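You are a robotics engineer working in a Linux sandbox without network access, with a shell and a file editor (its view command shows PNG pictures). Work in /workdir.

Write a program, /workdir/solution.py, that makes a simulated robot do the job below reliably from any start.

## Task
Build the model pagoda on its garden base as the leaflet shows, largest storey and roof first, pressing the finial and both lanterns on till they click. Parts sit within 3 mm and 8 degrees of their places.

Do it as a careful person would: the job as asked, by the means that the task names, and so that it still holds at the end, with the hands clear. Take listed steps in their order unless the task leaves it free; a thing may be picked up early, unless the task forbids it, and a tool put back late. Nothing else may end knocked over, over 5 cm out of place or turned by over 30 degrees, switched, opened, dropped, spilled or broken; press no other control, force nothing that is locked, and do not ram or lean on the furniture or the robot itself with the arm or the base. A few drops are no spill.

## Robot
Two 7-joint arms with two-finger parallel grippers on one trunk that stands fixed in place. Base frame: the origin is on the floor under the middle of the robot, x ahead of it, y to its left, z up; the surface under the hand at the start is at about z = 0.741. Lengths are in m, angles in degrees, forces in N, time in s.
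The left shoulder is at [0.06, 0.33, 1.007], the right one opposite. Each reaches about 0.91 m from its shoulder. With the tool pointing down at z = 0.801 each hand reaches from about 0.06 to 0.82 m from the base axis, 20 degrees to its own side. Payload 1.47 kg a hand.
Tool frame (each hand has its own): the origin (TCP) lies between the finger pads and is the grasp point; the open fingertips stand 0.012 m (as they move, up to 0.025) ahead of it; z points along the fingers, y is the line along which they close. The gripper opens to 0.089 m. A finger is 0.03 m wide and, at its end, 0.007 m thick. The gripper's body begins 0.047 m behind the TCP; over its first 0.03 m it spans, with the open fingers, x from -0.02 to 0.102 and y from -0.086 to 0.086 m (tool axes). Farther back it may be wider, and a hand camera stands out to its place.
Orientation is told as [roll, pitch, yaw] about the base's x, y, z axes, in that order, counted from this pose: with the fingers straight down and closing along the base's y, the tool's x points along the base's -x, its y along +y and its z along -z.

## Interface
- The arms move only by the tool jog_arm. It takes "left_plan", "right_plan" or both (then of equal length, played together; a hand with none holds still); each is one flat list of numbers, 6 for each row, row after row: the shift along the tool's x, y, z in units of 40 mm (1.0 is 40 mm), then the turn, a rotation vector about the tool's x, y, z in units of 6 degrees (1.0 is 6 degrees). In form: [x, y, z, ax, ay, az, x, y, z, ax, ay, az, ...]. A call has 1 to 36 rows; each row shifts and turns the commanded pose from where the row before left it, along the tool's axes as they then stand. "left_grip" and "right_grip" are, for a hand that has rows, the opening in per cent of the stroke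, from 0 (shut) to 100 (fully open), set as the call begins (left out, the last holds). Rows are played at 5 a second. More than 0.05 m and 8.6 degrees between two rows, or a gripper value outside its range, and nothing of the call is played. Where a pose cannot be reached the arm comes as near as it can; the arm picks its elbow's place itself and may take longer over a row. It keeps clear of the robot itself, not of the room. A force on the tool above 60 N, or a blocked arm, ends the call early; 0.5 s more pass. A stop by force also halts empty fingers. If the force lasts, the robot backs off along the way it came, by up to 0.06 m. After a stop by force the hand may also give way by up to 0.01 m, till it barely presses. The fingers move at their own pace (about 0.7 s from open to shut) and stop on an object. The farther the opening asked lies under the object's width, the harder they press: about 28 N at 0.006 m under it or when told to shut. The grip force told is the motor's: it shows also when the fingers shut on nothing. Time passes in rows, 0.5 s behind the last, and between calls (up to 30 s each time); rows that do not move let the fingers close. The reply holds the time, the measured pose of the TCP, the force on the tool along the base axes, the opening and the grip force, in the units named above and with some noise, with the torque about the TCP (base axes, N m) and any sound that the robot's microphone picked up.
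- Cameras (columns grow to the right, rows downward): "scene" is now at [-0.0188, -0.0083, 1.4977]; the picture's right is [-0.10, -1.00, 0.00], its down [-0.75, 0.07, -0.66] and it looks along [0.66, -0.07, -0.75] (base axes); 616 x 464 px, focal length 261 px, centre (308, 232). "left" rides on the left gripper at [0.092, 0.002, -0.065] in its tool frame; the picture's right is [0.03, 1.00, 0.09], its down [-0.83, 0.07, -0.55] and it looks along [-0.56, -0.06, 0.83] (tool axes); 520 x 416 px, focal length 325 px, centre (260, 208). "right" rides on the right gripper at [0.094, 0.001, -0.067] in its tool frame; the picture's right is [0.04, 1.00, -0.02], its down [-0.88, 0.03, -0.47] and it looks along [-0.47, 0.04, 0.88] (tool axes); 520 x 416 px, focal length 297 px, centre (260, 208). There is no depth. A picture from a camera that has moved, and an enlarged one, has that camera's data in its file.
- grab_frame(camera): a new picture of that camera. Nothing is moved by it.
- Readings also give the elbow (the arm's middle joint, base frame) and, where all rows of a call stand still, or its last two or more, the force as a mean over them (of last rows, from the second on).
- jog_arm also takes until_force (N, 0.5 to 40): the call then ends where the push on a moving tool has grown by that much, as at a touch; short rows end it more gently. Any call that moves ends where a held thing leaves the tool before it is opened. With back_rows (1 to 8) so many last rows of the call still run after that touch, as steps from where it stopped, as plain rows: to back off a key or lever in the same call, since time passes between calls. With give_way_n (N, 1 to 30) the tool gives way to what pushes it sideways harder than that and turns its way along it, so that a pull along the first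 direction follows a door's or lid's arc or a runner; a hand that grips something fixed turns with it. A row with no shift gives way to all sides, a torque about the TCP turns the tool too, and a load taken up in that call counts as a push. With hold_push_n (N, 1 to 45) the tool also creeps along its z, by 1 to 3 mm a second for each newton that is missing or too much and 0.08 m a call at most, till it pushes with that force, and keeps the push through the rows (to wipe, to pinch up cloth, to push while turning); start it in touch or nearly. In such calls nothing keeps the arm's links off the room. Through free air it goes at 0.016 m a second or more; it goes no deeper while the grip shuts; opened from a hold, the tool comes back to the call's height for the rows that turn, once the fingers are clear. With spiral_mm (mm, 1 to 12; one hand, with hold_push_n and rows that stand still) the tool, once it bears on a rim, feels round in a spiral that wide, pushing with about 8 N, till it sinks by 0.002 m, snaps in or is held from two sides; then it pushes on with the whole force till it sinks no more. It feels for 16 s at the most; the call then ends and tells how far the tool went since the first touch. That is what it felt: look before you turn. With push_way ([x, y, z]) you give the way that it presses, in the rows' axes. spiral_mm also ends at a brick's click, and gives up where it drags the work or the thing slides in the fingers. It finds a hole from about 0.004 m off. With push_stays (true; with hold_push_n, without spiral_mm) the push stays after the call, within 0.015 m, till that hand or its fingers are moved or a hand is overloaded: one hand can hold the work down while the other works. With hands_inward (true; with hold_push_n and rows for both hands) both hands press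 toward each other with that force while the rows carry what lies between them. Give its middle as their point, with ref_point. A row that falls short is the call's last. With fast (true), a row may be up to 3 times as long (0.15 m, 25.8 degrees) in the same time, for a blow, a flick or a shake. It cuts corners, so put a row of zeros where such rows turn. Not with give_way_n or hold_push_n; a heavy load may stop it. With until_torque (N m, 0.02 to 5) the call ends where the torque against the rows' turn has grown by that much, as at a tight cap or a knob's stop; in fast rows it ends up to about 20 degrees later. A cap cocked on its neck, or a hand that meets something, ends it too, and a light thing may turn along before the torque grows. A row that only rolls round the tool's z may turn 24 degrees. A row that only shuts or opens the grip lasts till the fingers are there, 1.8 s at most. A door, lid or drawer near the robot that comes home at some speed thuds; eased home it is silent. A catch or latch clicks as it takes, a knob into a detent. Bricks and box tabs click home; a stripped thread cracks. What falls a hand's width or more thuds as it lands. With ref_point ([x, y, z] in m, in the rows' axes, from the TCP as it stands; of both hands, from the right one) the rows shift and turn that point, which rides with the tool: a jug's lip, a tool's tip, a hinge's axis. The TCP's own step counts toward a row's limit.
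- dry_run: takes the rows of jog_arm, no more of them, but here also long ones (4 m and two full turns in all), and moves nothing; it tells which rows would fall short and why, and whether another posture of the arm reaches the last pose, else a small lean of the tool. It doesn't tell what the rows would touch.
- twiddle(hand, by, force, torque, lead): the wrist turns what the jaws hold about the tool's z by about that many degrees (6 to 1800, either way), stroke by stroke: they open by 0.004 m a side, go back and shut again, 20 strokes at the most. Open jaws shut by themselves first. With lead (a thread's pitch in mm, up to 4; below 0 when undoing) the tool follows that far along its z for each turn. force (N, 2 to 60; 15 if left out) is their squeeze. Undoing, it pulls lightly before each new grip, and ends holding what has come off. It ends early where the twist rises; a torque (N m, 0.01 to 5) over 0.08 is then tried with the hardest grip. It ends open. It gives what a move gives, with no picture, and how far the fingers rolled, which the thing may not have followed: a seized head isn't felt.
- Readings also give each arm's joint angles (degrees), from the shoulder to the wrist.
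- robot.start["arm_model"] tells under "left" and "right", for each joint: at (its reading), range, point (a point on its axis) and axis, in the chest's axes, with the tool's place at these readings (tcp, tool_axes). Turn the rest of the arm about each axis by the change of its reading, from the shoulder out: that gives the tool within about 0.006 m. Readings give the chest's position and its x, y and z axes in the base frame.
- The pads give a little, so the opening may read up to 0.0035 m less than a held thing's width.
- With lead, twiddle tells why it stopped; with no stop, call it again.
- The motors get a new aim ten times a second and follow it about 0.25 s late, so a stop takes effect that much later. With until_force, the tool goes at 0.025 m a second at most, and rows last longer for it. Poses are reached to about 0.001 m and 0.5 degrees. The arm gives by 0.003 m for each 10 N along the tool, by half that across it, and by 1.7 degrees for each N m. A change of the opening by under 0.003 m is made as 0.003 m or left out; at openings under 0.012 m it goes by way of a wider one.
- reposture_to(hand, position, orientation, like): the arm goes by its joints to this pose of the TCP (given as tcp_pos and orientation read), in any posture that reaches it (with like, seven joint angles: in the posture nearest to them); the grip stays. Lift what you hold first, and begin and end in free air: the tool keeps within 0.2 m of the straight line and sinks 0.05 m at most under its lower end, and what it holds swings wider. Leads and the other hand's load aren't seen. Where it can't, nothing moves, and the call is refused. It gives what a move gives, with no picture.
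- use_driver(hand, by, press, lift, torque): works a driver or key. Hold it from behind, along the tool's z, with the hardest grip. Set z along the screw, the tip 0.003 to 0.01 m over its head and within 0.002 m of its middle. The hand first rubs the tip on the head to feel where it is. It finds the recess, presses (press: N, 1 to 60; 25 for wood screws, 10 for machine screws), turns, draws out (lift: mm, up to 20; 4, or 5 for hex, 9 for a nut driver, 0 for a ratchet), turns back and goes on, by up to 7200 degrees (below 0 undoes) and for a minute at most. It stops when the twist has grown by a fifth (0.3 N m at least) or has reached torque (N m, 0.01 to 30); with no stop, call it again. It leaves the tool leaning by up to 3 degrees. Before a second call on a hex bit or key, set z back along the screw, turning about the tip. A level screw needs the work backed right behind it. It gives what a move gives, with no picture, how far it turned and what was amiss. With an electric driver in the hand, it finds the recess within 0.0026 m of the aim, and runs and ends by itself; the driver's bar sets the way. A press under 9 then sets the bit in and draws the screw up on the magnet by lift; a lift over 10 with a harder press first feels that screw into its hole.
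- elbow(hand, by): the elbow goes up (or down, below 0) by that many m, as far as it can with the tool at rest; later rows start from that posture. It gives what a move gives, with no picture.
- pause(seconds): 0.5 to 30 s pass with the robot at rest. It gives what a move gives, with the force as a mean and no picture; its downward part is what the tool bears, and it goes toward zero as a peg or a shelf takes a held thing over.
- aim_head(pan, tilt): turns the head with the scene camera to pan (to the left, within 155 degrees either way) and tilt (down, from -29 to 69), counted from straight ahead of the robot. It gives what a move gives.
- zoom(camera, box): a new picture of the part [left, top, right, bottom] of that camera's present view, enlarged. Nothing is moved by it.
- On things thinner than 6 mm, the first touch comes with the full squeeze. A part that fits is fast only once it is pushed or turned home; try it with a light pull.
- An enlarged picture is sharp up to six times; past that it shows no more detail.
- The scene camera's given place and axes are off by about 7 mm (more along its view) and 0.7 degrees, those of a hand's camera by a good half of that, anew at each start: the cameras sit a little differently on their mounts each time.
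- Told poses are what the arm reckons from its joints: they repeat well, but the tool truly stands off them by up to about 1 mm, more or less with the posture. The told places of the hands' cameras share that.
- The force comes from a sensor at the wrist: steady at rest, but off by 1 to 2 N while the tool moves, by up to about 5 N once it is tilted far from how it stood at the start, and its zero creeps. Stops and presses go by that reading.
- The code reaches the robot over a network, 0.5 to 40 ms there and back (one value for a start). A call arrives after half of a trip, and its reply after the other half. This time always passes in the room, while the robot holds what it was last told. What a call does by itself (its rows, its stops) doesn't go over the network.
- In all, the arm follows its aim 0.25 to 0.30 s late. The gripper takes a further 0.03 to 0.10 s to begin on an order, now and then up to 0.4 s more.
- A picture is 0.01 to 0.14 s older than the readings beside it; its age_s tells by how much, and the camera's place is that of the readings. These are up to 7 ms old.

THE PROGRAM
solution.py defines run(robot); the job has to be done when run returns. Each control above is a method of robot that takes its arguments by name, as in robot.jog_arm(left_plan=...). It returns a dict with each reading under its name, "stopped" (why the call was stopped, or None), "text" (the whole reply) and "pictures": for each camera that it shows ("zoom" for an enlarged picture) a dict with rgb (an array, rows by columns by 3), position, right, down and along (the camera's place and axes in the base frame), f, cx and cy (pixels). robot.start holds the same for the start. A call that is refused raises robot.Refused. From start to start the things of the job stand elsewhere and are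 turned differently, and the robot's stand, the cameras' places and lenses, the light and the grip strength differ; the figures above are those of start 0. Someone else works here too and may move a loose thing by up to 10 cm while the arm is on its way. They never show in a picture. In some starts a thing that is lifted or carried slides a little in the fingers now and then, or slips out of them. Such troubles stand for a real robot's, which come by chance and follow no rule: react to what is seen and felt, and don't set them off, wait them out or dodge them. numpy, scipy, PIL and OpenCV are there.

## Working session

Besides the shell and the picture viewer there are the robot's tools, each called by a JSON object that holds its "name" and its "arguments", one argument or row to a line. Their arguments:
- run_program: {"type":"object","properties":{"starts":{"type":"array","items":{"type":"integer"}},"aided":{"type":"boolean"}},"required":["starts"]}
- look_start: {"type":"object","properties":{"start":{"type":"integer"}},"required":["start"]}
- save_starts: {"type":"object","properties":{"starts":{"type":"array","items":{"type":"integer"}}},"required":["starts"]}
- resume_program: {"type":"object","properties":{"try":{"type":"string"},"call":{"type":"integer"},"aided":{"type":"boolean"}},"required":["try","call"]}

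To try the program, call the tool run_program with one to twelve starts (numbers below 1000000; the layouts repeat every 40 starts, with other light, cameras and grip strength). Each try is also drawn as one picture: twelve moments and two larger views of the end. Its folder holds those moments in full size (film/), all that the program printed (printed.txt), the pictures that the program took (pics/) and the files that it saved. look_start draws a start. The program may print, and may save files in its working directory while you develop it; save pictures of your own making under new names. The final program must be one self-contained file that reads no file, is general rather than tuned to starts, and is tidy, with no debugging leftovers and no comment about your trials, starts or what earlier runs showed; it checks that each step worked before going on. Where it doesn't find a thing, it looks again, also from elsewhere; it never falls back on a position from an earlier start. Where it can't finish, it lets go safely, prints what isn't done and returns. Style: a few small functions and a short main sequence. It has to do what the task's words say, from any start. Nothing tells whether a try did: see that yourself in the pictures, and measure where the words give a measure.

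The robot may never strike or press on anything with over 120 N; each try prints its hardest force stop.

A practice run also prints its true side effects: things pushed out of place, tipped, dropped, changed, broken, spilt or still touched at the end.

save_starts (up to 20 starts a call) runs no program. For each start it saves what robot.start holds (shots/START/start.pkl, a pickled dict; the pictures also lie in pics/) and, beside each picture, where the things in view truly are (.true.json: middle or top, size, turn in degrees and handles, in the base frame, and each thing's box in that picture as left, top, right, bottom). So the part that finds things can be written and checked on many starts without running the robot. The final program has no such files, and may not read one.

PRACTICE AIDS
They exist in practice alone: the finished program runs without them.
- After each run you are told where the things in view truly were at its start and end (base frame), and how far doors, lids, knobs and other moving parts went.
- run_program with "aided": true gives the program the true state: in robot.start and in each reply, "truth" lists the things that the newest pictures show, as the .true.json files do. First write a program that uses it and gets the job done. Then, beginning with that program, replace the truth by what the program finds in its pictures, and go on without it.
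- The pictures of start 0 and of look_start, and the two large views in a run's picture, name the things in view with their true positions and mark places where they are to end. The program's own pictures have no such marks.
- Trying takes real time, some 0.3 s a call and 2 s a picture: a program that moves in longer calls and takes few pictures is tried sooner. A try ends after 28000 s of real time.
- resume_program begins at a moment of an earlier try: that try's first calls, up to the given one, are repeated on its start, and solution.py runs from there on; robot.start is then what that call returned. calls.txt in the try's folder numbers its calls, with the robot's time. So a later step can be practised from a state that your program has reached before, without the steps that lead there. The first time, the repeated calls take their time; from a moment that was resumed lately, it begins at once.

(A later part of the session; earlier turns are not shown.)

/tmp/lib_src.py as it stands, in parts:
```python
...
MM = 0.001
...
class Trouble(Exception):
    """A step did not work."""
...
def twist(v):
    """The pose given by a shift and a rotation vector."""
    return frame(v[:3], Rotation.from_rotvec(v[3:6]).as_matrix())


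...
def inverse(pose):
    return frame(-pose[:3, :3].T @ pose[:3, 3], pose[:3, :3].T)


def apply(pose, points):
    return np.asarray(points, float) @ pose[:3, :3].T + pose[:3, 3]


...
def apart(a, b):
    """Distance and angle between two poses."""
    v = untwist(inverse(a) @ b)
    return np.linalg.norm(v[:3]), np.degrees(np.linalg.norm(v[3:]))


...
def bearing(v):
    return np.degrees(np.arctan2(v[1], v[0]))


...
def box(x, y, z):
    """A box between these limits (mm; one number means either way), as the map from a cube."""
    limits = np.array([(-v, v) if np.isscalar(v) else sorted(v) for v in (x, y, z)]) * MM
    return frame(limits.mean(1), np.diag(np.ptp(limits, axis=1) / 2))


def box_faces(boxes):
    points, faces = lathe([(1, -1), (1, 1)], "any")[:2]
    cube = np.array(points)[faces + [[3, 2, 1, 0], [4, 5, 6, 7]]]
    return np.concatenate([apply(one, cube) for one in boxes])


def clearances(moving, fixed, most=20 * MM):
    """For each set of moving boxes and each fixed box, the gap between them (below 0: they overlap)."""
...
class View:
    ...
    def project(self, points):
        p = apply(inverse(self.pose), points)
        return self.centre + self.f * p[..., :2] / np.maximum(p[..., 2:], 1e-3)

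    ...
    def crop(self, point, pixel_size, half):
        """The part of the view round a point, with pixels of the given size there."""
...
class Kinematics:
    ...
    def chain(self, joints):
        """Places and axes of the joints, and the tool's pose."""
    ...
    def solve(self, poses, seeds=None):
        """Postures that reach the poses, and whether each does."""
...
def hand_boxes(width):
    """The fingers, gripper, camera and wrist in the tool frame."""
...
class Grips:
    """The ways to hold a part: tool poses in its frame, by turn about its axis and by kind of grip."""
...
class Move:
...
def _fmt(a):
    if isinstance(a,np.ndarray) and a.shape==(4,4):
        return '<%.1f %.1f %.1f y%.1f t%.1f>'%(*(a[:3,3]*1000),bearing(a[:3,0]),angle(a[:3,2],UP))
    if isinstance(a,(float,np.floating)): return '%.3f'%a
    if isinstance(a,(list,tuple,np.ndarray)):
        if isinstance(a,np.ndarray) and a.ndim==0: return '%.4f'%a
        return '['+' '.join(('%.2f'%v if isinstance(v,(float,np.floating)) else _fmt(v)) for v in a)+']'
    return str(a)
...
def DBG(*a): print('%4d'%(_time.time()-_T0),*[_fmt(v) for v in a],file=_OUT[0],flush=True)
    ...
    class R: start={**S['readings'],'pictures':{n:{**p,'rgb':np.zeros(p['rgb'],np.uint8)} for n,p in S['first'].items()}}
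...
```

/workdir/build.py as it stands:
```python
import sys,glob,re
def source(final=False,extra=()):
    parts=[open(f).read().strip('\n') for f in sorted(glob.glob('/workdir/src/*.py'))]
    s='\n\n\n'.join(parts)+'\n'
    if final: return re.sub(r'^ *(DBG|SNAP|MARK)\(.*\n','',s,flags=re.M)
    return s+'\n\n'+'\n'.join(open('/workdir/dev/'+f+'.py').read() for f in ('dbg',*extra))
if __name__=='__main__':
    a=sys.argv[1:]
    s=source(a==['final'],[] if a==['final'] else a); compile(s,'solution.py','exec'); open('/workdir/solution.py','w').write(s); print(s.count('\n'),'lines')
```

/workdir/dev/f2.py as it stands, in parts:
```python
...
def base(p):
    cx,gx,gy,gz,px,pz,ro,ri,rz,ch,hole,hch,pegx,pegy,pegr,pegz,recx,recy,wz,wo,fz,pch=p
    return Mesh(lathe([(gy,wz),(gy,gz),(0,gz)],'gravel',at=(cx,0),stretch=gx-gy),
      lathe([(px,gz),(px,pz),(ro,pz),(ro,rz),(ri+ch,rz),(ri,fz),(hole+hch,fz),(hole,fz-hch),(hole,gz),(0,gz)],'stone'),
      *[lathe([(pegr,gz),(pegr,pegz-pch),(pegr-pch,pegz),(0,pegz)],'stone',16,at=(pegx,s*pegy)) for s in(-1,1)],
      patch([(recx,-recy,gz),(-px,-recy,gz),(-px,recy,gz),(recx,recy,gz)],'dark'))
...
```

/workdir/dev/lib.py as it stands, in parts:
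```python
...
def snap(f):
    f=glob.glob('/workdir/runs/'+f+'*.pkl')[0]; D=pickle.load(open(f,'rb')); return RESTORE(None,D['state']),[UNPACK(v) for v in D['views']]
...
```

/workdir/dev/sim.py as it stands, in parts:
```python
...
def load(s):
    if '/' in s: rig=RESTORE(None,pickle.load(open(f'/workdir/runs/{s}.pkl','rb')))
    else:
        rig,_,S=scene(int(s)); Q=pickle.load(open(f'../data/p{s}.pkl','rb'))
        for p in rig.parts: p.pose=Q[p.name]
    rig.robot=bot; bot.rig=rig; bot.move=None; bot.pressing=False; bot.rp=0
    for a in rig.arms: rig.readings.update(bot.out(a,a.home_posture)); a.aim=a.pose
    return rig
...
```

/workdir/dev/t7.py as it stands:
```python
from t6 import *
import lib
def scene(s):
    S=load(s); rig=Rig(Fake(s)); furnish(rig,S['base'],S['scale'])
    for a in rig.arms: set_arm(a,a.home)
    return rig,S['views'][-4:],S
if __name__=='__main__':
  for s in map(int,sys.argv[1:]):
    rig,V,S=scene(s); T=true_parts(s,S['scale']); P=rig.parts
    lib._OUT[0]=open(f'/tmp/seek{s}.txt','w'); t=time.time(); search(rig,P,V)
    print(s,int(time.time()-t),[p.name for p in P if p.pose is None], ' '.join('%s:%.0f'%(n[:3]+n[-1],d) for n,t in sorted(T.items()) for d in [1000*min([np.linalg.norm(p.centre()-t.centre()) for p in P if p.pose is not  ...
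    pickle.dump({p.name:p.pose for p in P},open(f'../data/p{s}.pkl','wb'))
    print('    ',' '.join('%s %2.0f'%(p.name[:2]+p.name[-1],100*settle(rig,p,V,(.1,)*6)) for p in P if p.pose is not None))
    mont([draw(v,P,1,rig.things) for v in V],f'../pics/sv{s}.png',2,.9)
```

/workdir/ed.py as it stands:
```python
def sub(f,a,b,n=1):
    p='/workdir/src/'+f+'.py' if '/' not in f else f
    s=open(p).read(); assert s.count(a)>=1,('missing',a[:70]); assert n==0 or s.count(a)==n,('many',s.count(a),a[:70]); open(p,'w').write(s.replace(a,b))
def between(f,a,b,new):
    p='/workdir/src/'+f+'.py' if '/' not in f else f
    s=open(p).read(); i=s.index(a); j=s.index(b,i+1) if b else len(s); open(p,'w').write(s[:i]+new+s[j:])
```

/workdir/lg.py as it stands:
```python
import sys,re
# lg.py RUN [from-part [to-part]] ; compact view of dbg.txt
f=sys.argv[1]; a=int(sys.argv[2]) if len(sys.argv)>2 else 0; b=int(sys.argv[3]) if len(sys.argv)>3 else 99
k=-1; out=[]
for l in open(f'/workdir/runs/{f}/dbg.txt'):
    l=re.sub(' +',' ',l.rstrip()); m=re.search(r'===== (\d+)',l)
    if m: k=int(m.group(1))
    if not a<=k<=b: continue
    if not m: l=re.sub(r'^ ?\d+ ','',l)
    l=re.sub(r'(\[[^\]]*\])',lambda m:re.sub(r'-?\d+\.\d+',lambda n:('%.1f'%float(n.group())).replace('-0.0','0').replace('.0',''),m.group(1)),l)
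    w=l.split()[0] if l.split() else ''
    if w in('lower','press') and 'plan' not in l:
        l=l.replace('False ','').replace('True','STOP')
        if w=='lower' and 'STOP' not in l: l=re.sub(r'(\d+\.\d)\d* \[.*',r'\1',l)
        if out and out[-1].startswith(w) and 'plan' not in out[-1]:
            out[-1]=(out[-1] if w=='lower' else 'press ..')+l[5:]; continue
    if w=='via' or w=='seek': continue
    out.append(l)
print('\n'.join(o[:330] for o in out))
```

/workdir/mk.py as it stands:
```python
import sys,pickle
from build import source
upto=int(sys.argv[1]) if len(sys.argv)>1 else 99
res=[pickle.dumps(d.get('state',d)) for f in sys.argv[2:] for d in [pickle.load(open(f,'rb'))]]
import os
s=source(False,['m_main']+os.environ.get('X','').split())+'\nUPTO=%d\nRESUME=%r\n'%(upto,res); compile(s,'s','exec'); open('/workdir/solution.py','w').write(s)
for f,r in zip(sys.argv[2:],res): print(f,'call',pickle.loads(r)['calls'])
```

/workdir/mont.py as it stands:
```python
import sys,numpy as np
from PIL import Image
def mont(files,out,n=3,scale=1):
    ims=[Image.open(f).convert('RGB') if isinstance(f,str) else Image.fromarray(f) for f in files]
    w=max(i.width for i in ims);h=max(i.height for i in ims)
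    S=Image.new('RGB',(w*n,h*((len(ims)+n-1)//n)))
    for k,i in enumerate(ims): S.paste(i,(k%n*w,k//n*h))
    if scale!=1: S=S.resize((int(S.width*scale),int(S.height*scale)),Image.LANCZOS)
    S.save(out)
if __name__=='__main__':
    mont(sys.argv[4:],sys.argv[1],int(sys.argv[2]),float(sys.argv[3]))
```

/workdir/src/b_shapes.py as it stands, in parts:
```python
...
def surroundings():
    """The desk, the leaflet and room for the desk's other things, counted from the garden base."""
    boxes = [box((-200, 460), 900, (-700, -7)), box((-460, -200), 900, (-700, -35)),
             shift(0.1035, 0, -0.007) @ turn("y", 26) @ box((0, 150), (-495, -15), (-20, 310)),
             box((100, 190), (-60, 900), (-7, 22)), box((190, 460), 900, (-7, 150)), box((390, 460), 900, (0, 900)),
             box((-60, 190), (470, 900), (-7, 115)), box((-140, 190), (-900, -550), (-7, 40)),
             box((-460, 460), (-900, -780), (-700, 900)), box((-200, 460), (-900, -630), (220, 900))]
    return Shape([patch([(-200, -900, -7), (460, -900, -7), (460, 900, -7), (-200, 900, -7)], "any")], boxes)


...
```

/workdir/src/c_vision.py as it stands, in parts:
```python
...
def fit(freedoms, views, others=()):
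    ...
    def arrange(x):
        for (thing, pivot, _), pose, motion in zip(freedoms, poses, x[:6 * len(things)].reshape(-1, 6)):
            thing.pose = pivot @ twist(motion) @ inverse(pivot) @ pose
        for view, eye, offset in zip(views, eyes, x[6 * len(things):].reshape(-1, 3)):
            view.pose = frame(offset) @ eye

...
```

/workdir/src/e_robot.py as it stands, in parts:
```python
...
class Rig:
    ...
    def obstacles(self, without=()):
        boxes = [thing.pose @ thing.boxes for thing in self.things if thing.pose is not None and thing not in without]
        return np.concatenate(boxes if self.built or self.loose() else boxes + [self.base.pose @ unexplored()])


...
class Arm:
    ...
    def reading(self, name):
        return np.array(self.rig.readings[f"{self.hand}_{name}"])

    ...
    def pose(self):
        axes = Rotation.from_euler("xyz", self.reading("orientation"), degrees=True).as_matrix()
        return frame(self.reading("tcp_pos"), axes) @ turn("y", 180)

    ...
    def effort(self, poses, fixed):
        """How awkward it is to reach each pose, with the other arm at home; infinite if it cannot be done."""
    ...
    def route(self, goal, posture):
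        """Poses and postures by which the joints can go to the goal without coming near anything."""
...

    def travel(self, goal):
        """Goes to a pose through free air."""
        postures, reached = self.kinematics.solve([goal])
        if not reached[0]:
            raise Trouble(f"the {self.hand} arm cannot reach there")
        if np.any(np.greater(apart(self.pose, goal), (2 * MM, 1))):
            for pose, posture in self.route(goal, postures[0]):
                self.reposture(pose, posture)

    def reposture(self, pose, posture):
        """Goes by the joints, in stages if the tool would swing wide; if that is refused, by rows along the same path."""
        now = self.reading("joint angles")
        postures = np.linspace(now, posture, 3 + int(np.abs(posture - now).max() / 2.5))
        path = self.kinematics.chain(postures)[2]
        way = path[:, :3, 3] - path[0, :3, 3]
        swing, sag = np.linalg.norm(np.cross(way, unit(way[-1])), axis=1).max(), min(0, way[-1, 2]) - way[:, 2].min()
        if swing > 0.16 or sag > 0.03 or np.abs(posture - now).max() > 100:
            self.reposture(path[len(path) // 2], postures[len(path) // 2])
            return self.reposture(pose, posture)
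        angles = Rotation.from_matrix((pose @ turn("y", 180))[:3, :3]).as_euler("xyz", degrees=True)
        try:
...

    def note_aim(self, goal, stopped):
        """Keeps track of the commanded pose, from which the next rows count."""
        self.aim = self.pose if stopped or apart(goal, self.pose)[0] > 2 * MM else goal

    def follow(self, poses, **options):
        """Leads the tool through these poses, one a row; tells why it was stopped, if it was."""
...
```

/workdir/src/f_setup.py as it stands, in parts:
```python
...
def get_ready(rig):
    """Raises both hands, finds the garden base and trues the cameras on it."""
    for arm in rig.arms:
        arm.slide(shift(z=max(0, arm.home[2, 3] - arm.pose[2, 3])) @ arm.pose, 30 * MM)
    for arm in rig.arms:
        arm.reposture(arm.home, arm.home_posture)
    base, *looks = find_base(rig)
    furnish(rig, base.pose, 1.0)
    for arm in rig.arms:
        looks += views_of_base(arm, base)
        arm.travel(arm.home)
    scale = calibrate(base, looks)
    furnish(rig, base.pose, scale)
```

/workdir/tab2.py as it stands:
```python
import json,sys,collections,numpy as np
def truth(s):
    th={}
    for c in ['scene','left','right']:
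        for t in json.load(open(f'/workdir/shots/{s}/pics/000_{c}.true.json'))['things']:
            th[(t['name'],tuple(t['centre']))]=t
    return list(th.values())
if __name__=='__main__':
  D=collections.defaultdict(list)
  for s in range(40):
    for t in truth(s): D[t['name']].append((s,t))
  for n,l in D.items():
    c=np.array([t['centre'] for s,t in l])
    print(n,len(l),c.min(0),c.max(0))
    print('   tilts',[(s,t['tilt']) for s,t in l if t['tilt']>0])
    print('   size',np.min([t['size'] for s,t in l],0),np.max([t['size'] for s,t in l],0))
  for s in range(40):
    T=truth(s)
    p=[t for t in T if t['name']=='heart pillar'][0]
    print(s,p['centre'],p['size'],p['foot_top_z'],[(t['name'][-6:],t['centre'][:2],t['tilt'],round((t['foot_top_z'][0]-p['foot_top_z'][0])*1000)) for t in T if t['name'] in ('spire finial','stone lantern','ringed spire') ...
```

{"name": "run_program", "arguments": {
  "starts": [3,10,38],
  "aided": true
}}

```text
start 3: the program ran to its end; ended at 864 s after 734 calls; force stops 0; side effects: the hand isn't clear of pg roof4; picture: runs/025_start3/film.png
truly, at the start (base frame, m): pagoda storey middle [0.508, -0.098, 0.776], turned -3.0 degrees; pagoda roof middle [0.49, 0.447, 0.767], turned 104.0 degrees; pagoda storey middle [0.515, 0.003, 0.773], turned -120.0 degrees; pagoda roof middle [0.618, 0.272, 0.767], turned 106.0 degrees; pagoda storey middle [0.547, -0.254, 0.773], turned -104.0 degrees; pagoda roof middle [0.481, 0.315, 0.767], turned -85.0 degrees; pagoda storey middle [0.536, -0.158, 0.773], turned -156.0 degrees; pagoda roof middle [0.608, 0.394, 0.767], turned -37.0 degrees; pagoda storey middle [0.581, 0.014, 0.773], turned 171.0 degrees; pagoda roof middle [0.579, 0.527, 0.767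], turned -44.0 degrees; heart pillar middle [0.69, -0.288, 0.892], turned -36.0 degrees; spire block middle [0.597, -0.055, 0.762], turned -113.0 degrees; ringed spire middle [0.464, 0.063, 0.776], turned 13.0 degrees; stone stair middle [0.653, 0.04, 0.763], turned -170.0 degrees; spire finial middle [0.649, -0.264, 0.763], turned -128.0 degrees; stone lantern middle [0.692, -0.096, 0.766], turned 63.0 degrees
truly, at the end (base frame, m): pagoda roof middle [0.615, 0.132, 0.826], turned 96.0 degrees; pagoda roof middle [0.615, 0.132, 0.864], turned 96.0 degrees; pagoda roof middle [0.615, 0.133, 0.903], turned -84.0 degrees; pagoda storey middle [0.615, 0.132, 0.92], turned -84.0 degrees; pagoda roof middle [0.614, 0.133, 0.941], turned 6.0 degrees; pagoda storey middle [0.581, 0.014, 0.773], turned 171.0 degrees; pagoda roof middle [0.579, 0.527, 0.767], turned -44.0 degrees; spire block middle [0.597, -0.055, 0.762], turned -113.0 degrees; stone stair middle [0.567, 0.127, 0.773], turned -84.0 degrees; stone lantern middle [0.537, 0.074, 0.789], turned 121.0 degrees; stone lantern middle [0.526, 0.172, 0.789], turned -18.0 degrees; garden base middle [0.593, 0.13, 0.771], turned -84.0 degrees; green craft board middle [0.574, 0.128, 0.767], turned -84.0 degrees; shop receipt middle [0.786, 0.165, 0.75], its own corners [[0.722, 0.184, 0.749], [0.732, 0.125, 0.749], [0.85, 0.146, 0.749], [0.84, 0.205, 0.749]], 100% lying open; calculator divide button middle [0.815, 0.281, 0.764], slid to -0.0 (shut 0.0, open 0.002); pagoda leaflet middle [0.84, -0.076, 0.881], turned -84.0 degrees
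truly, parts that move: calculator divide button slides from 0 (shut) to 2 (open) mm: -0 at the start, -0 to -0 on the way, -0 at the end

start 10: the program ran to its end; ended at 465 s after 388 calls; force stops 0; side effects: none; picture: runs/025_start10/film.png
truly, at the start (base frame, m): pagoda storey middle [0.576, -0.215, 0.776], turned 110.0 degrees; pagoda roof middle [0.695, 0.243, 0.767], turned -173.0 degrees; pagoda storey middle [0.607, -0.401, 0.773], turned 22.0 degrees; pagoda roof middle [0.697, 0.114, 0.767], turned -89.0 degrees; pagoda storey middle [0.597, -0.141, 0.773], turned -40.0 degrees; pagoda roof middle [0.575, 0.263, 0.767], turned -96.0 degrees; pagoda storey middle [0.583, -0.299, 0.773], turned 17.0 degrees; pagoda roof middle [0.579, 0.151, 0.767], turned 156.0 degrees; pagoda storey middle [0.649, -0.159, 0.773], turned -100.0 degrees; pagoda roof middle [0.735, 0.355, 0.767], turned -99.0 degrees; heart pillar middle [0.743, -0.41, 0.889], turned 60.0 degrees; spire block middle [0.684, -0.208, 0.763], turned -168.0 degrees; ringed spire middle [0.531, -0.19, 0.769], turned -77.0 degrees; stone stair middle [0.671, -0.402, 0.764], turned -172.0 degrees; stone lantern middle [0.738, -0.265, 0.776], turned -146.0 degrees; stone lantern middle [0.714, -0.374, 0.766], turned -103.0 degrees
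truly, at the end (base frame, m): pagoda storey middle [0.691, -0.024, 0.801], turned 92.0 degrees; pagoda roof middle [0.695, 0.243, 0.767], turned -173.0 degrees; pagoda roof middle [0.697, 0.114, 0.767], turned -89.0 degrees; pagoda storey middle [0.597, -0.141, 0.773], turned -40.0 degrees; pagoda storey middle [0.583, -0.299, 0.773], turned 17.0 degrees; pagoda roof middle [0.579, 0.151, 0.767], turned 156.0 degrees; pagoda storey middle [0.649, -0.159, 0.773], turned -100.0 degrees; heart pillar middle [0.743, -0.41, 0.889], turned 60.0 degrees; spire block middle [0.684, -0.208, 0.763], turned -168.0 degrees; ringed spire middle [0.531, -0.19, 0.769], turned -77.0 degrees; stone stair middle [0.644, -0.027, 0.773], turned -88.0 degrees; spire finial middle [0.654, -0.369, 0.769], turned -167.0 degrees; stone lantern middle [0.612, -0.076, 0.789], turned -153.0 degrees; stone lantern middle [0.608, 0.02, 0.789], turned -153.0 degrees; garden base middle [0.67, -0.026, 0.771], turned -88.0 degrees; green craft board middle [0.651, -0.026, 0.768], turned -88.0 degrees

start 38: the program ran to its end; ended at 839 s after 730 calls; force stops 0; side effects: none; picture: runs/025_start38/film.png
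truly, at the start (base frame, m): pagoda storey middle [0.499, -0.217, 0.766], turned 30.0 degrees; pagoda roof middle [0.489, 0.313, 0.757], turned 94.0 degrees; pagoda storey middle [0.498, -0.121, 0.762], turned 90.0 degrees; pagoda roof middle [0.487, 0.191, 0.757], turned -84.0 degrees; pagoda storey middle [0.569, -0.363, 0.762], turned -150.0 degrees; pagoda roof middle [0.606, 0.244, 0.757], turned -165.0 degrees; pagoda storey middle [0.487, -0.286, 0.762], turned 1.0 degrees; pagoda roof middle [0.611, 0.143, 0.757], turned 114.0 degrees; pagoda storey middle [0.566, -0.136, 0.762], turned -29.0 degrees; pagoda roof middle [0.63, 0.406, 0.757], turned -48.0 degrees; heart pillar middle [0.664, -0.375, 0.877], turned -34.0 degrees; spire block middle [0.59, -0.177, 0.752], turned -29.0 degrees; ringed spire middle [0.427, -0.099, 0.746], turned -83.0 degrees; stone stair middle [0.64, -0.104, 0.753], turned 51.0 degrees; spire finial middle [0.629, -0.398, 0.753], turned -118.0 degrees; stone lantern middle [0.637, -0.205, 0.765], turned -34.0 degrees
truly, at the end (base frame, m): pagoda roof middle [0.63, 0.406, 0.757], turned -48.0 degrees; calculator clear button middle [0.716, 0.175, 0.755], slid to -0.0 (shut 0.0, open 0.002); five hundred yen coin middle [0.715, 0.293, 0.744], turned 4.0 degrees; calculator zero button middle [0.72, 0.148, 0.755], slid to -0.0 (shut 0.0, open 0.002); calculator one button middle [0.741, 0.178, 0.755], slid to -0.0 (shut 0.0, open 0.002); fifty yen coin middle [0.719, 0.324, 0.744], turned 145.0 degrees; hundred yen coin middle [0.746, 0.302, 0.744], turned 51.0 degrees; fifty yen coin middle [0.711, 0.36, 0.744], turned -27.0 degrees; calculator two button middle [0.745, 0.151, 0.755], slid to -0.0 (shut 0.0, open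 0.002); calculator four button middle [0.765, 0.182, 0.755], slid to -0.0 (shut 0.0, open 0.002); hundred yen coin middle [0.747, 0.343, 0.744], turned -121.0 degrees; calculator five button middle [0.769, 0.155, 0.755], slid to -0.0 (shut 0.0, open 0.002); coin tray middle [0.746, 0.354, 0.745], turned 4.0 degrees; calculator seven button middle [0.79, 0.185, 0.755], slid to -0.0 (shut 0.0, open 0.002); five hundred yen coin middle [0.77, 0.325, 0.744], turned -168.0 degrees; ten yen coin middle [0.781, 0.295, 0.744], turned 98.0 degrees
truly, parts that move: calculator clear button slides from 0 (shut) to 2 (open) mm: -0 at the start, -0 to -0 on the way, -0 at the end; calculator zero button slides from 0 (shut) to 2 (open) mm: -0 at the start, -0 to -0 on the way, -0 at the end; calculator one button slides from 0 (shut) to 2 (open) mm: -0 at the start, -0 to -0 on the way, -0 at the end; calculator two button slides from 0 (shut) to 2 (open) mm: -0 at the start, -0 to -0 on the way, -0 at the end; calculator four button slides from 0 (shut) to 2 (open) mm: -0 at the start, -0 to -0 on the way, -0 at the end; calculator five button slides from 0 (shut) to 2 (open) mm: -0 at the start, -0 to -0 on the way, -0 at the end; calculator seven button slides from 0 (shut) to 2 (open) mm: -0 at the start, -0 to -0 on the way, -0 at the end
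```

```bash
cd /workdir; for s in 3 10 38; do echo "--- $s"; python3 lg.py 025_start$s | grep -E "TROUBLE|STOP|OTHER|refused|~~|gone|jumped" | cut -c1-150 | uniq -c | tr -s ' '; python3 lg.py 025_start$s | tail -9 | cut -c1-150; done
```

```text
--- 3
 1 ~~ 155 jog_arm stone lantern [-1. 0. -2.] 1
 1 ~~ 213 jog_arm stone lantern [ 0. 0. -2.] 1
 1 gone finial 0.206
 1 refused right <509.6 -82.9 968.6 y39.8 t100.0> [23.7 19.5 -6.6 153.1 -23.3 -73.8 5.1] reposture_to was refused: it found no way there; nothing moved
 1 lower STOP [0.1 0.4] 3.213 [-0.2 0.9 -0.8]
 1 lower STOP [-0.2 0] 3.953 [-0.7 0.6 0.1]
 1 OTHER POSTURE [4.7 -8.9 -1.9 139.2 -10.7 8.2 -34.6] [24.2 13.7 -6.6 154.2 -23.5 -69.4 -53.7] [51.7 17.1 -35.9 153.4 -25 -72.5 -45.5]
 1 OTHER POSTURE [2.5 -10.7 -0.6 138.7 -11.9 11.3 -3.3] [23.1 10.6 -6.8 154.2 -25.5 -66.6 7.7] [84.9 37.3 -76.9 150.5 -29.2 -80.5 41.3]
 1 OTHER POSTURE [3.8 -14.6 -2.3 138.7 -13.5 14.1 -1.2] [22.9 2.3 -7.6 154.1 -28.5 -58.8 11.5] [122 -66.8 -75.8 155 24.4 -55.7 -78.2]
 1 OTHER POSTURE [5.3 -17 -3.6 138.6 -14.8 16.3 -30.1] [24.2 -2.6 -8.4 153.7 -29.5 -53.9 -46.4] [3.2 -2.8 12.3 153.7 -29.9 -54.1 -45]
 8 TROUBLE the right arm finds no free way
TROUBLE the right arm finds no free way
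TROUBLE the right arm finds no free way
TROUBLE the right arm finds no free way
TROUBLE the right arm finds no free way
TROUBLE the right arm finds no free way
TROUBLE the right arm finds no free way
TROUBLE the right arm finds no free way
ENDED
done 863.600
--- 10
 1 lower STOP [-0.2 0.5] 5.552 [0.1 -0.3 0.8]
 1 OTHER POSTURE [-4.1 9.3 -5.9 121 -33.3 3.2 -28.2] [4.4 50.9 -11.3 119 -63.3 -82.9 -46.4] [-74.4 91.7 77.4 140.8 11.7 -8.6 -171.3]
 8 TROUBLE the left camera cannot get a view of the roof 1
TROUBLE the left camera cannot get a view of the roof 1
TROUBLE the left camera cannot get a view of the roof 1
TROUBLE the left camera cannot get a view of the roof 1
TROUBLE the left camera cannot get a view of the roof 1
TROUBLE the left camera cannot get a view of the roof 1
TROUBLE the left camera cannot get a view of the roof 1
TROUBLE the left camera cannot get a view of the roof 1
ENDED
done 465.000
--- 38
 1 lower STOP [0 0] 1.333 [0 0.1 0.9]
 1 ~~ 157 jog_arm stone lantern [ 0. 0. -2.] 1
 1 ~~ 220 jog_arm stone lantern [ 0. 0. -2.] 1
 1 lower STOP [0.2 0.1] 4.872 [0.3 0 -0.4]
 1 OTHER POSTURE [-0.9 -19.2 -6.6 144.9 -19.2 13.1 29.5] [10.3 -6.5 -12.4 167 -37.1 -63.4 70.5] [91.4 -58.7 -69.7 171.1 14.4 -50.5 -2]
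 1 OTHER POSTURE [-4.3 -18 -5.9 144 -21.4 11.4 0] [4.3 -4.4 -12 164.3 -42.9 -64.2 13] [-28.5 -4.3 20.4 164 -43.4 -65.9 14.9]
 1 OTHER POSTURE [7.5 11.9 -4.4 105.8 -21.5 57.3 21.7] [-24.7 -1.3 0.3 110.9 17.2 57.6 5.6] [-9.9 -1.3 -14.3 110.9 16.9 57.5 6.1]
 2 TROUBLE there is no room to grip the roof 5
 1 OTHER POSTURE [5.9 11.9 -2.9 105.8 -21.6 57.4 21.6] [-24.7 -1.4 0.3 110.9 17.2 57.7 5.6] [-11.1 -1.5 -12.9 111.1 16.8 57.3 5.8]
 2 TROUBLE there is no room to grip the roof 5
 1 OTHER POSTURE [6 12 -2.8 105.6 -22 57.9 22] [-24.6 -1.4 0.3 110.9 17.2 57.6 5.6] [-11.4 -1.3 -12.8 110.8 16.9 57.7 5.7]
 2 TROUBLE there is no room to grip the roof 5
 1 OTHER POSTURE [6.3 12 -3.1 105.5 -21.8 57.9 21.9] [-24.6 -1.4 0.3 110.9 17.2 57.6 5.6] [-11.1 -1.4 -13.1 110.8 16.6 57.9 5.8]
 2 TROUBLE there is no room to grip the roof 5
OTHER POSTURE [6.3 12 -3.1 105.5 -21.8 57.9 21.9] [-24.6 -1.4 0.3 110.9 17.2 57.6 5.6] [-11.1 -1.4 -13.1 110.8 16.6 57.9 5.8]
inspect roof 5 0.531 <630.1 405.4 747.4 y42.4 t0.2>
plan roof 5 inf [inf inf] [0.8 0.8]
TROUBLE there is no room to grip the roof 5
inspect roof 5 0.636 <629.9 405.4 747.3 y42.4 t0.0>
plan roof 5 inf [inf inf] [0.8 0.8]
TROUBLE there is no room to grip the roof 5
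ENDED
done 839.400
```

```bash
cd /workdir && cat > /tmp/x.py <<'E'
import sys; sys.path.insert(0,'/workdir')
from tab2 import *
D=collections.defaultdict(list)
for s in range(40):
    T=truth(s); b=[t for t in T if t['name']=='garden base']
    if not b: b=[t for t in T if t['name']=='green craft board']; off=40.5
    else: off=21.1
    if not b: continue
    b=b[0]; a=np.radians(b['yaw']+90); R=np.array([[np.cos(a),np.sin(a)],[-np.sin(a),np.cos(a)]])
    for t in T:
        p=R@(np.array(t['centre'][:2])-b['centre'][:2])*1000-(off,0)
        if abs(p[1])>340 and p[0]<190 and t['centre'][2]>.72: D[t['name']].append([*p,*np.array(t['size'])*1000,(t['yaw']-b['yaw']+180)%360-180,s])
for n,l in D.items():
    l=np.array(l); print(n,len(l),l.min(0)[:6].round(),l.max(0)[:6].round())
print(sorted([(int(r[1]),int(r[0]),int(r[2]),r[-1]) for r in D['pagoda roof']])[-14:])
E
python3 /tmp/x.py | tr -s ' ' | tr -d .
```

```text
pagoda storey 2 [-103 -355 40 40 32 -70] [ -73 -354 46 46 32 7]
pagoda roof 2 [-12 374 69 69 20 15] [ 19 381 70 70 20 88]
spire finial 1 [ 65 -442 13 13 24 -64] [ 65 -442 13 13 24 -64]
stone lantern 1 [ -0 -375 20 20 38 -144] [ -0 -375 20 20 38 -144]
[(374, -12, 69, 14), (381, 18, 70, 26)]
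```

```bash
cd /workdir/dev && cat > x4.py <<'E'
from lib import *
ims=[]
for r in ('025_start38','025_start3','022_start31','025_start10'):
    rig,V=snap(r+'/s001'); v=V[1]; img=v.rgb.copy()
    for q in box_faces([rig.base.pose@box((-60,190),(470,900),(-7,115))]): cv2.polylines(img,[np.int32(v.project(q))],True,(0,255,255))
    ims.append(img[100:700,:640])
mont(ims,'../pics/m.png',2,.85)
E
python3 x4.py
```

```text
(no output)
```

View /workdir/pics/m.png

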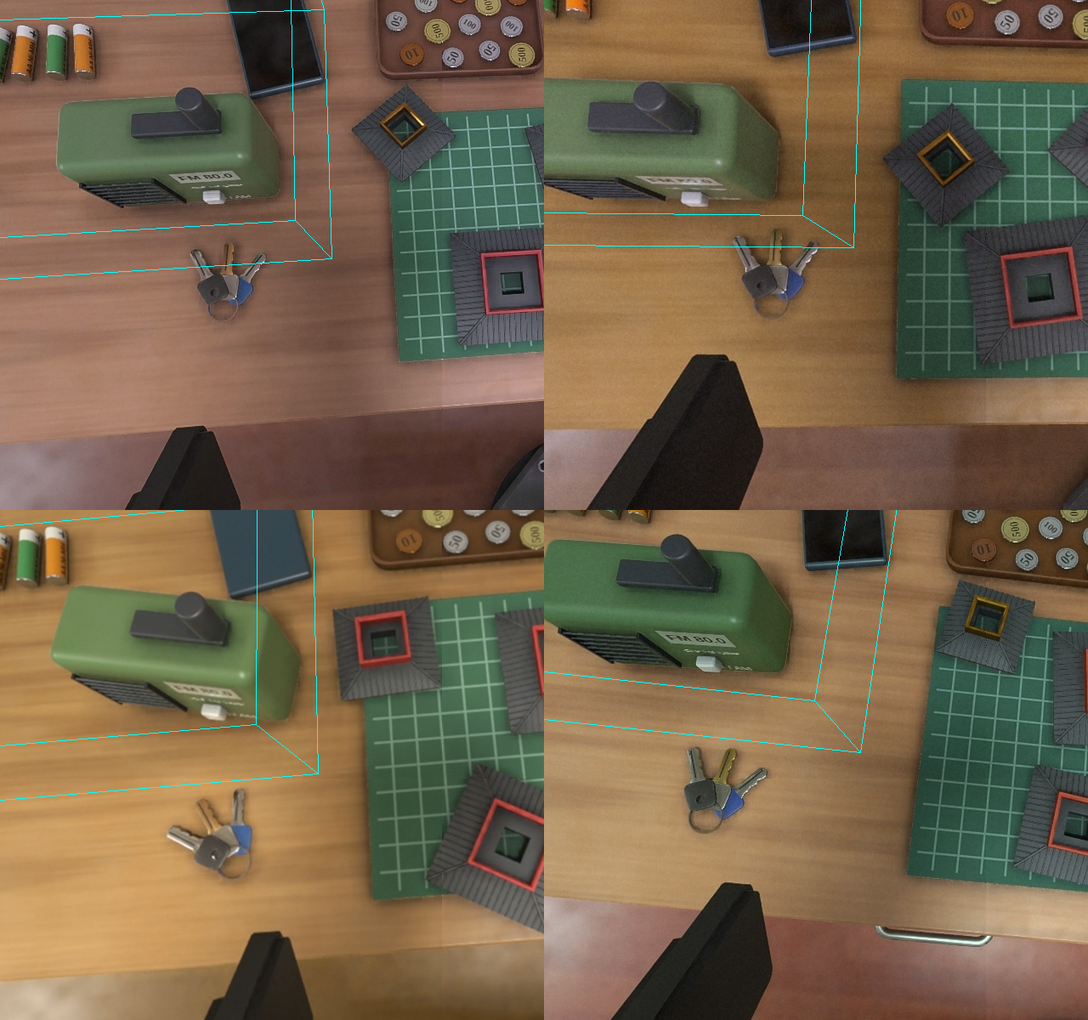

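```bash
cd /workdir/dev && cat > x4.py <<'E'
from t7 import *
ims=[]
for s in (2,3,7,9,10,18,23,29,31,36,38):
    rig,V,S=scene(s); v=V[1]; c=apply(rig.base.pose,(.02,.51,.04)); v=v.crop(c,.0007,130); img=v.rgb.copy()
    for b,col in ((box((-35,65),(480,900),(-7,72)),(0,255,255)),(box((-20,55),(505,900),(72,105)),(255,0,255))):
        for q in box_faces([rig.base.pose@b]): cv2.polylines(img,[np.int32(v.project(q))],True,col)
    ims.append(img)
    if s in (31,38):
        v=V[0].crop(c,.0007,130); img=v.rgb.copy()
        for b,col in ((box((-35,65),(480,900),(-7,72)),(0,255,255)),(box((-20,55),(505,900),(72,105)),(255,0,255))):
            for q in box_faces([rig.base.pose@b]): cv2.polylines(img,[np.int32(v.project(q))],True,col)
        ims.append(img)
mont(ims,'../pics/m.png',5,1)
E
python3 x4.py; grep -l radio ../shots/*/pics/*.true.json | head -3; grep -ho '"name": "wind-up radio[^}]*' ../shots/*/pics/*.true.json | head -3
```

```text
(no output)
```

View /workdir/pics/m.png

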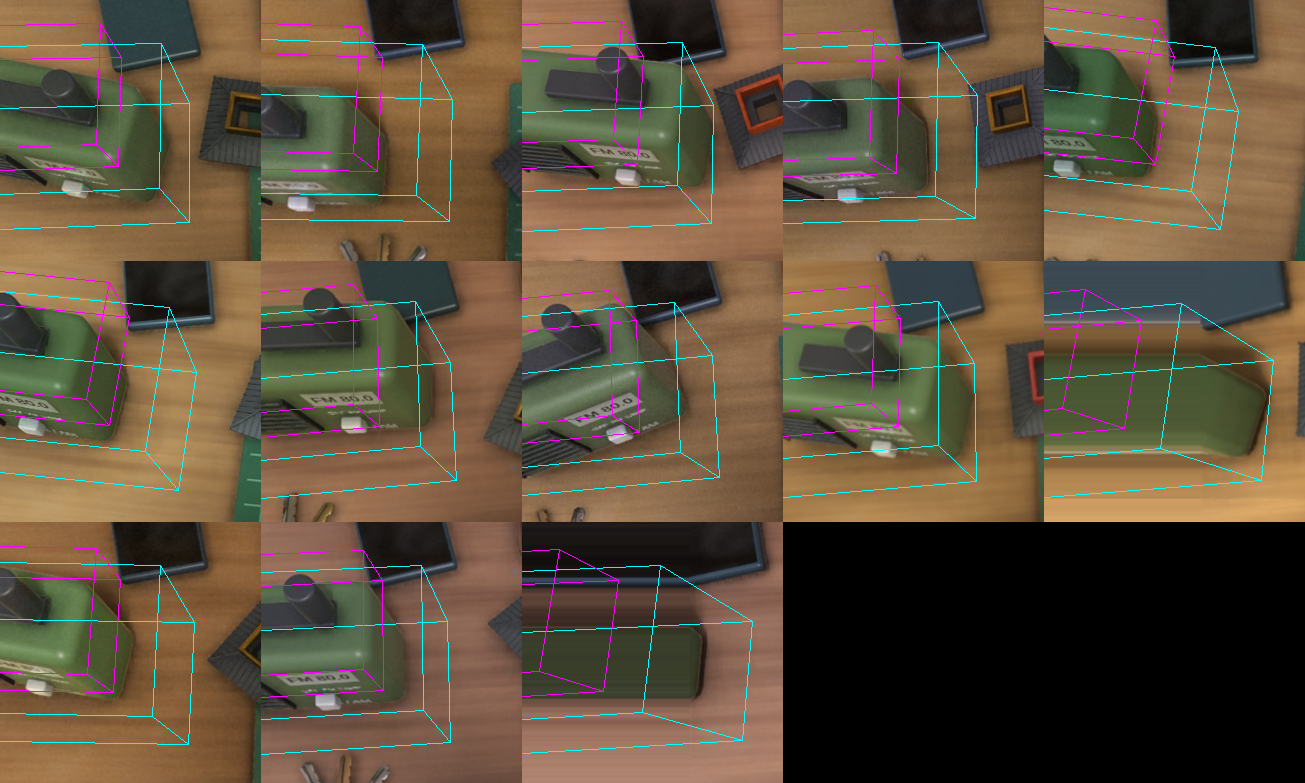

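```bash
cd /workdir/dev && cat > why.py <<'E'
from lib import *
def why(rig,part,pose=None,n=6):
    pose=part.pose if pose is None else pose
    g=Grips(part); names=[t.name+str(k) for t in rig.things if t.pose is not None and t is not part for k,b in enumerate(t.boxes)]
    fixed=rig.obstacles([part]); print(part.name,'rel',_fmt(inverse(rig.base.pose)@pose),'axis bearing',round(bearing(pose[:3,2])))
    for t in range(len(g.turns)):
        for k in np.argsort(g.weakness)[:1]:
            T=pose@g.tools[t,k]; hand=T@hand_boxes(g.widths[k]+.005)
            G=np.array([clearances(hand[None,j:j+1],fixed)[0] for j in range(len(hand))]); j,o=np.unravel_index(G.argmin(),G.shape)
            print(' ',_fmt(T),j,names[o],round(G.min()*1e3,1),[(a.effort([T],fixed).round(1),a.kinematics.solve([T])[0][0].round()) for a in rig.arms])
from lib import _fmt
if __name__=='__main__':
    rig,V=snap(sys.argv[1]); why(rig,[p for p in rig.parts if p.name==sys.argv[2]][0])
E
python3 why.py 025_start38/$(ls ../runs/025_start38 | grep roof5.pkl | tail -1 | cut -c1-4) "roof 5" | tr -s ' '
```

```text
roof 5 rel <-560709.8 25035842.8 -49498.2 y91.3 t86.1> axis bearing 72
 <626.7 402.5 775.8 y42.4 t160.0> 12 garden base2 -54.0 [(array([0.1]), array([ 6., 29., -12., 119., -21., 18., 58.])), (array([inf]), array([ 53., 98., -2., 32., -1., 103., 11.]))]
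 <632.8 402.3 775.8 y132.4 t160.0> 14 garden base1 -31.7 [(array([0.4]), array([ 2., 44., -5., 85., -13., 65., 137.])), (array([inf]), array([ 55., 110., 18., 32., 3., 125., -72.]))]
 <633.1 408.4 775.8 y-137.6 t160.0> 14 garden base2 -50.8 [(array([0.5]), array([ -14., 48., 3., 77., 8., 72., -153.])), (array([inf]), array([ 55., 110., 4., 32., 1., 125., -166.]))]
 <627.0 408.7 775.8 y-47.6 t160.0> 12 garden base2 -44.7 [(array([0.2]), array([-22., 31., 11., 113., 25., 29., -82.])), (array([inf]), array([ 46., 110., -19., 32., -2., 125., 88.]))]
```

```bash
cd /workdir && python3 - <<'E'
from ed import *
sub('c_vision',"pivot @ twist(motion) @ inverse(pivot) @ pose","pivot @ twist(motion) @ np.linalg.solve(pivot, pose)")
sub('b_shapes',"box((-60, 190), (470, 900), (-7, 115)),","box((-45, 90), (475, 900), (-7, 80)), box((-30, 80), (500, 900), (-7, 115)),\n            ")
between('e_robot',"    def travel(self","    def note_aim",'''    def travel(self, goal):
        """Goes to a pose through free air."""
        postures, reached = self.kinematics.solve([goal])
        if not reached[0]:
            raise Trouble(f"the {self.hand} arm cannot reach there")
        if np.any(np.greater(apart(self.pose, goal), (2 * MM, 1))):
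            for pose, posture in self.route(goal, postures[0]):
                self.swing(pose, posture)

    def swing(self, pose, posture):
        """Leads the tool along the path on which the joints go straight to a posture."""
        now = self.reading("joint angles")
        path = self.kinematics.chain(np.linspace(now, posture, 300))[2]
        run = np.cumsum([max(np.divide(apart(a, b), (35 * MM, 6.5))) for a, b in zip(path, path[1:])])
        stopped = self.follow([*path[np.searchsorted(run, np.arange(0.4, run[-1] - 0.1, 1))], pose, pose])
        DBG('OTHER POSTURE', now, posture, self.reading("joint angles")) if np.abs(posture - self.reading("joint angles")).max() > 12 else 0
        if np.any(np.greater(apart(self.pose, pose), (5 * MM, 2))):
            raise Trouble(f"the {self.hand} arm stopped on its way: {stopped}")

''')
sub('f_setup',"arm.reposture(arm.home","arm.swing(arm.home")
E
python3 - <<'E'
import pickle,numpy as np
for k in range(3,12):
    S=pickle.load(open(f'/workdir/runs/025_start38/state{k:02d}.pkl','rb')); R=S['poses'][3][:3,:3]; print(k,np.abs(R@R.T-np.eye(3)).max().round(6),S['readings']['left_joint angles'],S['readings']['right_joint angles'])
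E
```

```text
3 0.0 [-14.2, 31.7, 10.7, 104.5, 58.0, 70.8, -72.3] [34.3, 33.5, -0.1, 97.9, -0.5, 48.8, 30.3]
4 0.0 [28.5, -0.2, 3.7, 165.5, 1.5, -45.4, -60.5] [30.2, 39.5, 1.9, 80.7, -1.2, 59.8, 28.5]
5 0.0 [30.6, 37.7, 0.6, 81.4, -0.7, 61.0, 35.1] [33.3, -8.2, 1.8, 165.4, 4.7, -37.3, -1.7]
6 0.0 [30.4, -12.4, 1.7, 165.2, 1.4, -32.8, -60.4] [30.2, 37.6, 2.2, 77.7, -1.9, 64.9, 29.0]
7 8e-06 [30.0, 35.7, 1.3, 78.5, -0.6, 65.8, 34.8] [29.5, -17.2, 5.0, 164.5, 3.5, -27.3, -0.3]
8 0.000211 [0.6, 38.8, -6.5, 126.9, -67.7, -78.0, -44.8] [30.6, 35.7, 1.5, 74.8, -1.1, 69.5, 28.7]
9 0.005675 [30.7, 34.7, 0.5, 74.0, -0.2, 71.4, 34.7] [33.4, 25.0, -1.2, 157.4, 1.0, -82.4, 60.5]
10 0.142327 [25.6, 24.7, 1.3, 157.6, -4.1, -82.4, -0.6] [30.9, 35.4, 0.9, 69.1, -0.7, 75.9, 28.0]
11 1.250169 [30.5, 34.0, 0.8, 68.9, -0.1, 77.1, 35.1] [31.7, 16.8, 1.7, 159.8, 1.7, -76.5, -0.5]
```

```bash
cd /workdir && python3 mk.py
```

```text
(no output)
```

{"name": "run_program", "arguments": {
  "starts": [3,10],
  "aided": true
}}

```text
start 3: the program ran to its end; ended at 45 s after 18 calls; force stops 1, the hardest at 60 N; side effects: pg board is still touched; picture: runs/026_start3/film.png
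truly, at the start (base frame, m): pagoda storey middle [0.508, -0.098, 0.776], turned -3.0 degrees; pagoda roof middle [0.49, 0.447, 0.767], turned 104.0 degrees; pagoda storey middle [0.515, 0.003, 0.773], turned -120.0 degrees; pagoda roof middle [0.618, 0.272, 0.767], turned 106.0 degrees; pagoda storey middle [0.547, -0.254, 0.773], turned -104.0 degrees; pagoda roof middle [0.481, 0.315, 0.767], turned -85.0 degrees; pagoda storey middle [0.536, -0.158, 0.773], turned -156.0 degrees; pagoda roof middle [0.608, 0.394, 0.767], turned -37.0 degrees; pagoda storey middle [0.581, 0.014, 0.773], turned 171.0 degrees; pagoda roof middle [0.579, 0.527, 0.767], turned -44.0 degrees; heart pillar middle [0.69, -0.288, 0.892], turned -36.0 degrees; spire block middle [0.597, -0.055, 0.762], turned -113.0 degrees; ringed spire middle [0.464, 0.063, 0.776], turned 13.0 degrees; stone stair middle [0.653, 0.04, 0.763], turned -170.0 degrees; spire finial middle [0.649, -0.264, 0.763], turned -128.0 degrees; stone lantern middle [0.692, -0.096, 0.766], turned 63.0 degrees
truly, at the end (base frame, m): pagoda storey middle [0.517, -0.119, 0.776], turned -3.0 degrees; pagoda storey middle [0.523, -0.019, 0.772], turned -119.0 degrees; pagoda roof middle [0.624, 0.252, 0.766], turned 106.0 degrees; pagoda storey middle [0.589, -0.007, 0.772], turned 172.0 degrees; heart pillar middle [0.619, -0.22, 0.761], turned -159.0 degrees; spire block middle [0.606, -0.076, 0.762], turned -112.0 degrees; stone stair middle [0.66, 0.022, 0.763], turned -170.0 degrees; stone lantern middle [0.694, -0.136, 0.766], turned -101.0 degrees; stone lantern middle [0.662, -0.189, 0.766], turned -162.0 degrees; calculator plus button middle [0.741, 0.272, 0.764], slid to -0.0 (shut 0.0, open 0.002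); calculator minus button middle [0.766, 0.275, 0.764], slid to -0.0 (shut 0.0, open 0.002); garden base middle [0.6, 0.109, 0.771], turned -84.0 degrees; green craft board middle [0.581, 0.106, 0.767], turned -83.0 degrees; calculator middle [0.794, 0.319, 0.755], turned -83.0 degrees; calculator times button middle [0.79, 0.278, 0.764], slid to -0.0 (shut 0.0, open 0.002); shop receipt middle [0.786, 0.165, 0.75], its own corners [[0.722, 0.184, 0.749], [0.732, 0.125, 0.749], [0.85, 0.146, 0.749], [0.84, 0.205, 0.749]], 100% lying open
truly, parts that move: calculator plus button slides from 0 (shut) to 2 (open) mm: -0 at the start, -0 to -0 on the way, -0 at the end; calculator minus button slides from 0 (shut) to 2 (open) mm: -0 at the start, -0 to -0 on the way, -0 at the end; calculator times button slides from 0 (shut) to 2 (open) mm: -0 at the start, -0 to -0 on the way, -0 at the end

start 10: the program ran to its end; ended at 297 s after 197 calls; force stops 0; side effects: pg lantern2 is still touched; picture: runs/026_start10/film.png
truly, at the start (base frame, m): pagoda storey middle [0.576, -0.215, 0.776], turned 110.0 degrees; pagoda roof middle [0.695, 0.243, 0.767], turned -173.0 degrees; pagoda storey middle [0.607, -0.401, 0.773], turned 22.0 degrees; pagoda roof middle [0.697, 0.114, 0.767], turned -89.0 degrees; pagoda storey middle [0.597, -0.141, 0.773], turned -40.0 degrees; pagoda roof middle [0.575, 0.263, 0.767], turned -96.0 degrees; pagoda storey middle [0.583, -0.299, 0.773], turned 17.0 degrees; pagoda roof middle [0.579, 0.151, 0.767], turned 156.0 degrees; pagoda storey middle [0.649, -0.159, 0.773], turned -100.0 degrees; pagoda roof middle [0.735, 0.355, 0.767], turned -99.0 degrees; heart pillar middle [0.743, -0.41,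 0.889], turned 60.0 degrees; spire block middle [0.684, -0.208, 0.763], turned -168.0 degrees; ringed spire middle [0.531, -0.19, 0.769], turned -77.0 degrees; stone stair middle [0.671, -0.402, 0.764], turned -172.0 degrees; stone lantern middle [0.738, -0.265, 0.776], turned -146.0 degrees; stone lantern middle [0.714, -0.374, 0.766], turned -103.0 degrees
truly, at the end (base frame, m): pagoda storey middle [0.576, -0.215, 0.776], turned 110.0 degrees; pagoda roof middle [0.695, 0.243, 0.767], turned -173.0 degrees; pagoda storey middle [0.607, -0.401, 0.773], turned 22.0 degrees; pagoda roof middle [0.697, 0.114, 0.767], turned -89.0 degrees; pagoda storey middle [0.597, -0.141, 0.773], turned -40.0 degrees; pagoda storey middle [0.583, -0.299, 0.773], turned 17.0 degrees; pagoda roof middle [0.579, 0.151, 0.767], turned 156.0 degrees; pagoda storey middle [0.649, -0.159, 0.773], turned -100.0 degrees; spire block middle [0.684, -0.208, 0.763], turned -168.0 degrees; ringed spire middle [0.531, -0.19, 0.769], turned -77.0 degrees; stone stair middle [0.671, -0.402, 0.764], turned -172.0 degrees; spire finial middle [0.654, -0.369, 0.769], turned -167.0 degrees; stone lantern middle [0.609, 0.019, 0.803], turned -154.0 degrees; green craft board middle [0.651, -0.026, 0.768], turned -88.0 degrees; garden base middle [0.67, -0.026, 0.771], turned -88.0 degrees; calculator plus button middle [0.808, 0.089, 0.765], slid to -0.0 (shut 0.0, open 0.002)
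truly, parts that move: calculator plus button slides from 0 (shut) to 2 (open) mm: -0 at the start, -0 to -0 on the way, -0 at the end
```

```bash
cd /workdir; cat > sm.sh <<'E'
for d in /workdir/runs/$1_*; do r=$(basename $d); echo "--- $r"; python3 /workdir/lg.py $r | grep -E "=====|TROUBLE|STOP|OTHER|refused|~~|gone|jumped|Error|done|pop|thud" | grep -v "lantern \[.*\] 1$" | awk '/=====/{h=$3" "$4" "$5; next}{print (h?"["h"] ":"") $0; h=""}' | cut -c1-${W:-140} | uniq -c | sed 's/^ *1 //' | head -${N:-25}; done
E
sh sm.sh 026
```

```text
--- 026_start10
[0 left lantern] OTHER POSTURE [13.6 9.1 -11.3 122 -24.3 43.4 23.3] [-6.9 11.6 1.7 142.2 -2.5 -13.8 61.1] [-14.6 11.9 12.5 141.9 11.9 -14 48
OTHER POSTURE [-6.1 26.3 10.6 113.9 -10.3 26.1 10.3] [2.5 14.4 0.5 128.5 1.3 17.1 -2.7] [-10.7 14.5 13.2 128.7 -7.9 17.3 4.3]
OTHER POSTURE [7.8 47.6 -6.3 59.5 4.9 88.8 0] [47 38.8 8.9 110.5 64.7 -58 -32.7] [80.8 42.3 -31.1 114.3 70.2 -39.6 -18.5]
OTHER POSTURE [80.8 42.3 -31.1 114.3 70.2 -39.6 -18.5] [46.8 53.5 7.9 107.2 56.5 -63.3 -21.3] [75.3 55.9 -25.2 111.8 62.4 -44.7 -3.4]
OTHER POSTURE [13.7 -34.7 -18.2 123.1 -10.1 90.2 -1.4] [-11.6 31 12.6 106.1 62.8 64.8 -70.3] [16.3 32.4 -21.3 105 75.8 77.7 -74.4]
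lower STOP [-0.5 0.8] 5.363 [0.6 -0.1 1.4]
lower STOP [0.6 0.3] 5.200 [-0.1 0.1 0.7]
lower STOP [0.4 0.2] 5.433 [-0.2 0.3 0.7]
TROUBLE the left lantern does not go in
done 296.700
--- 026_start3
```

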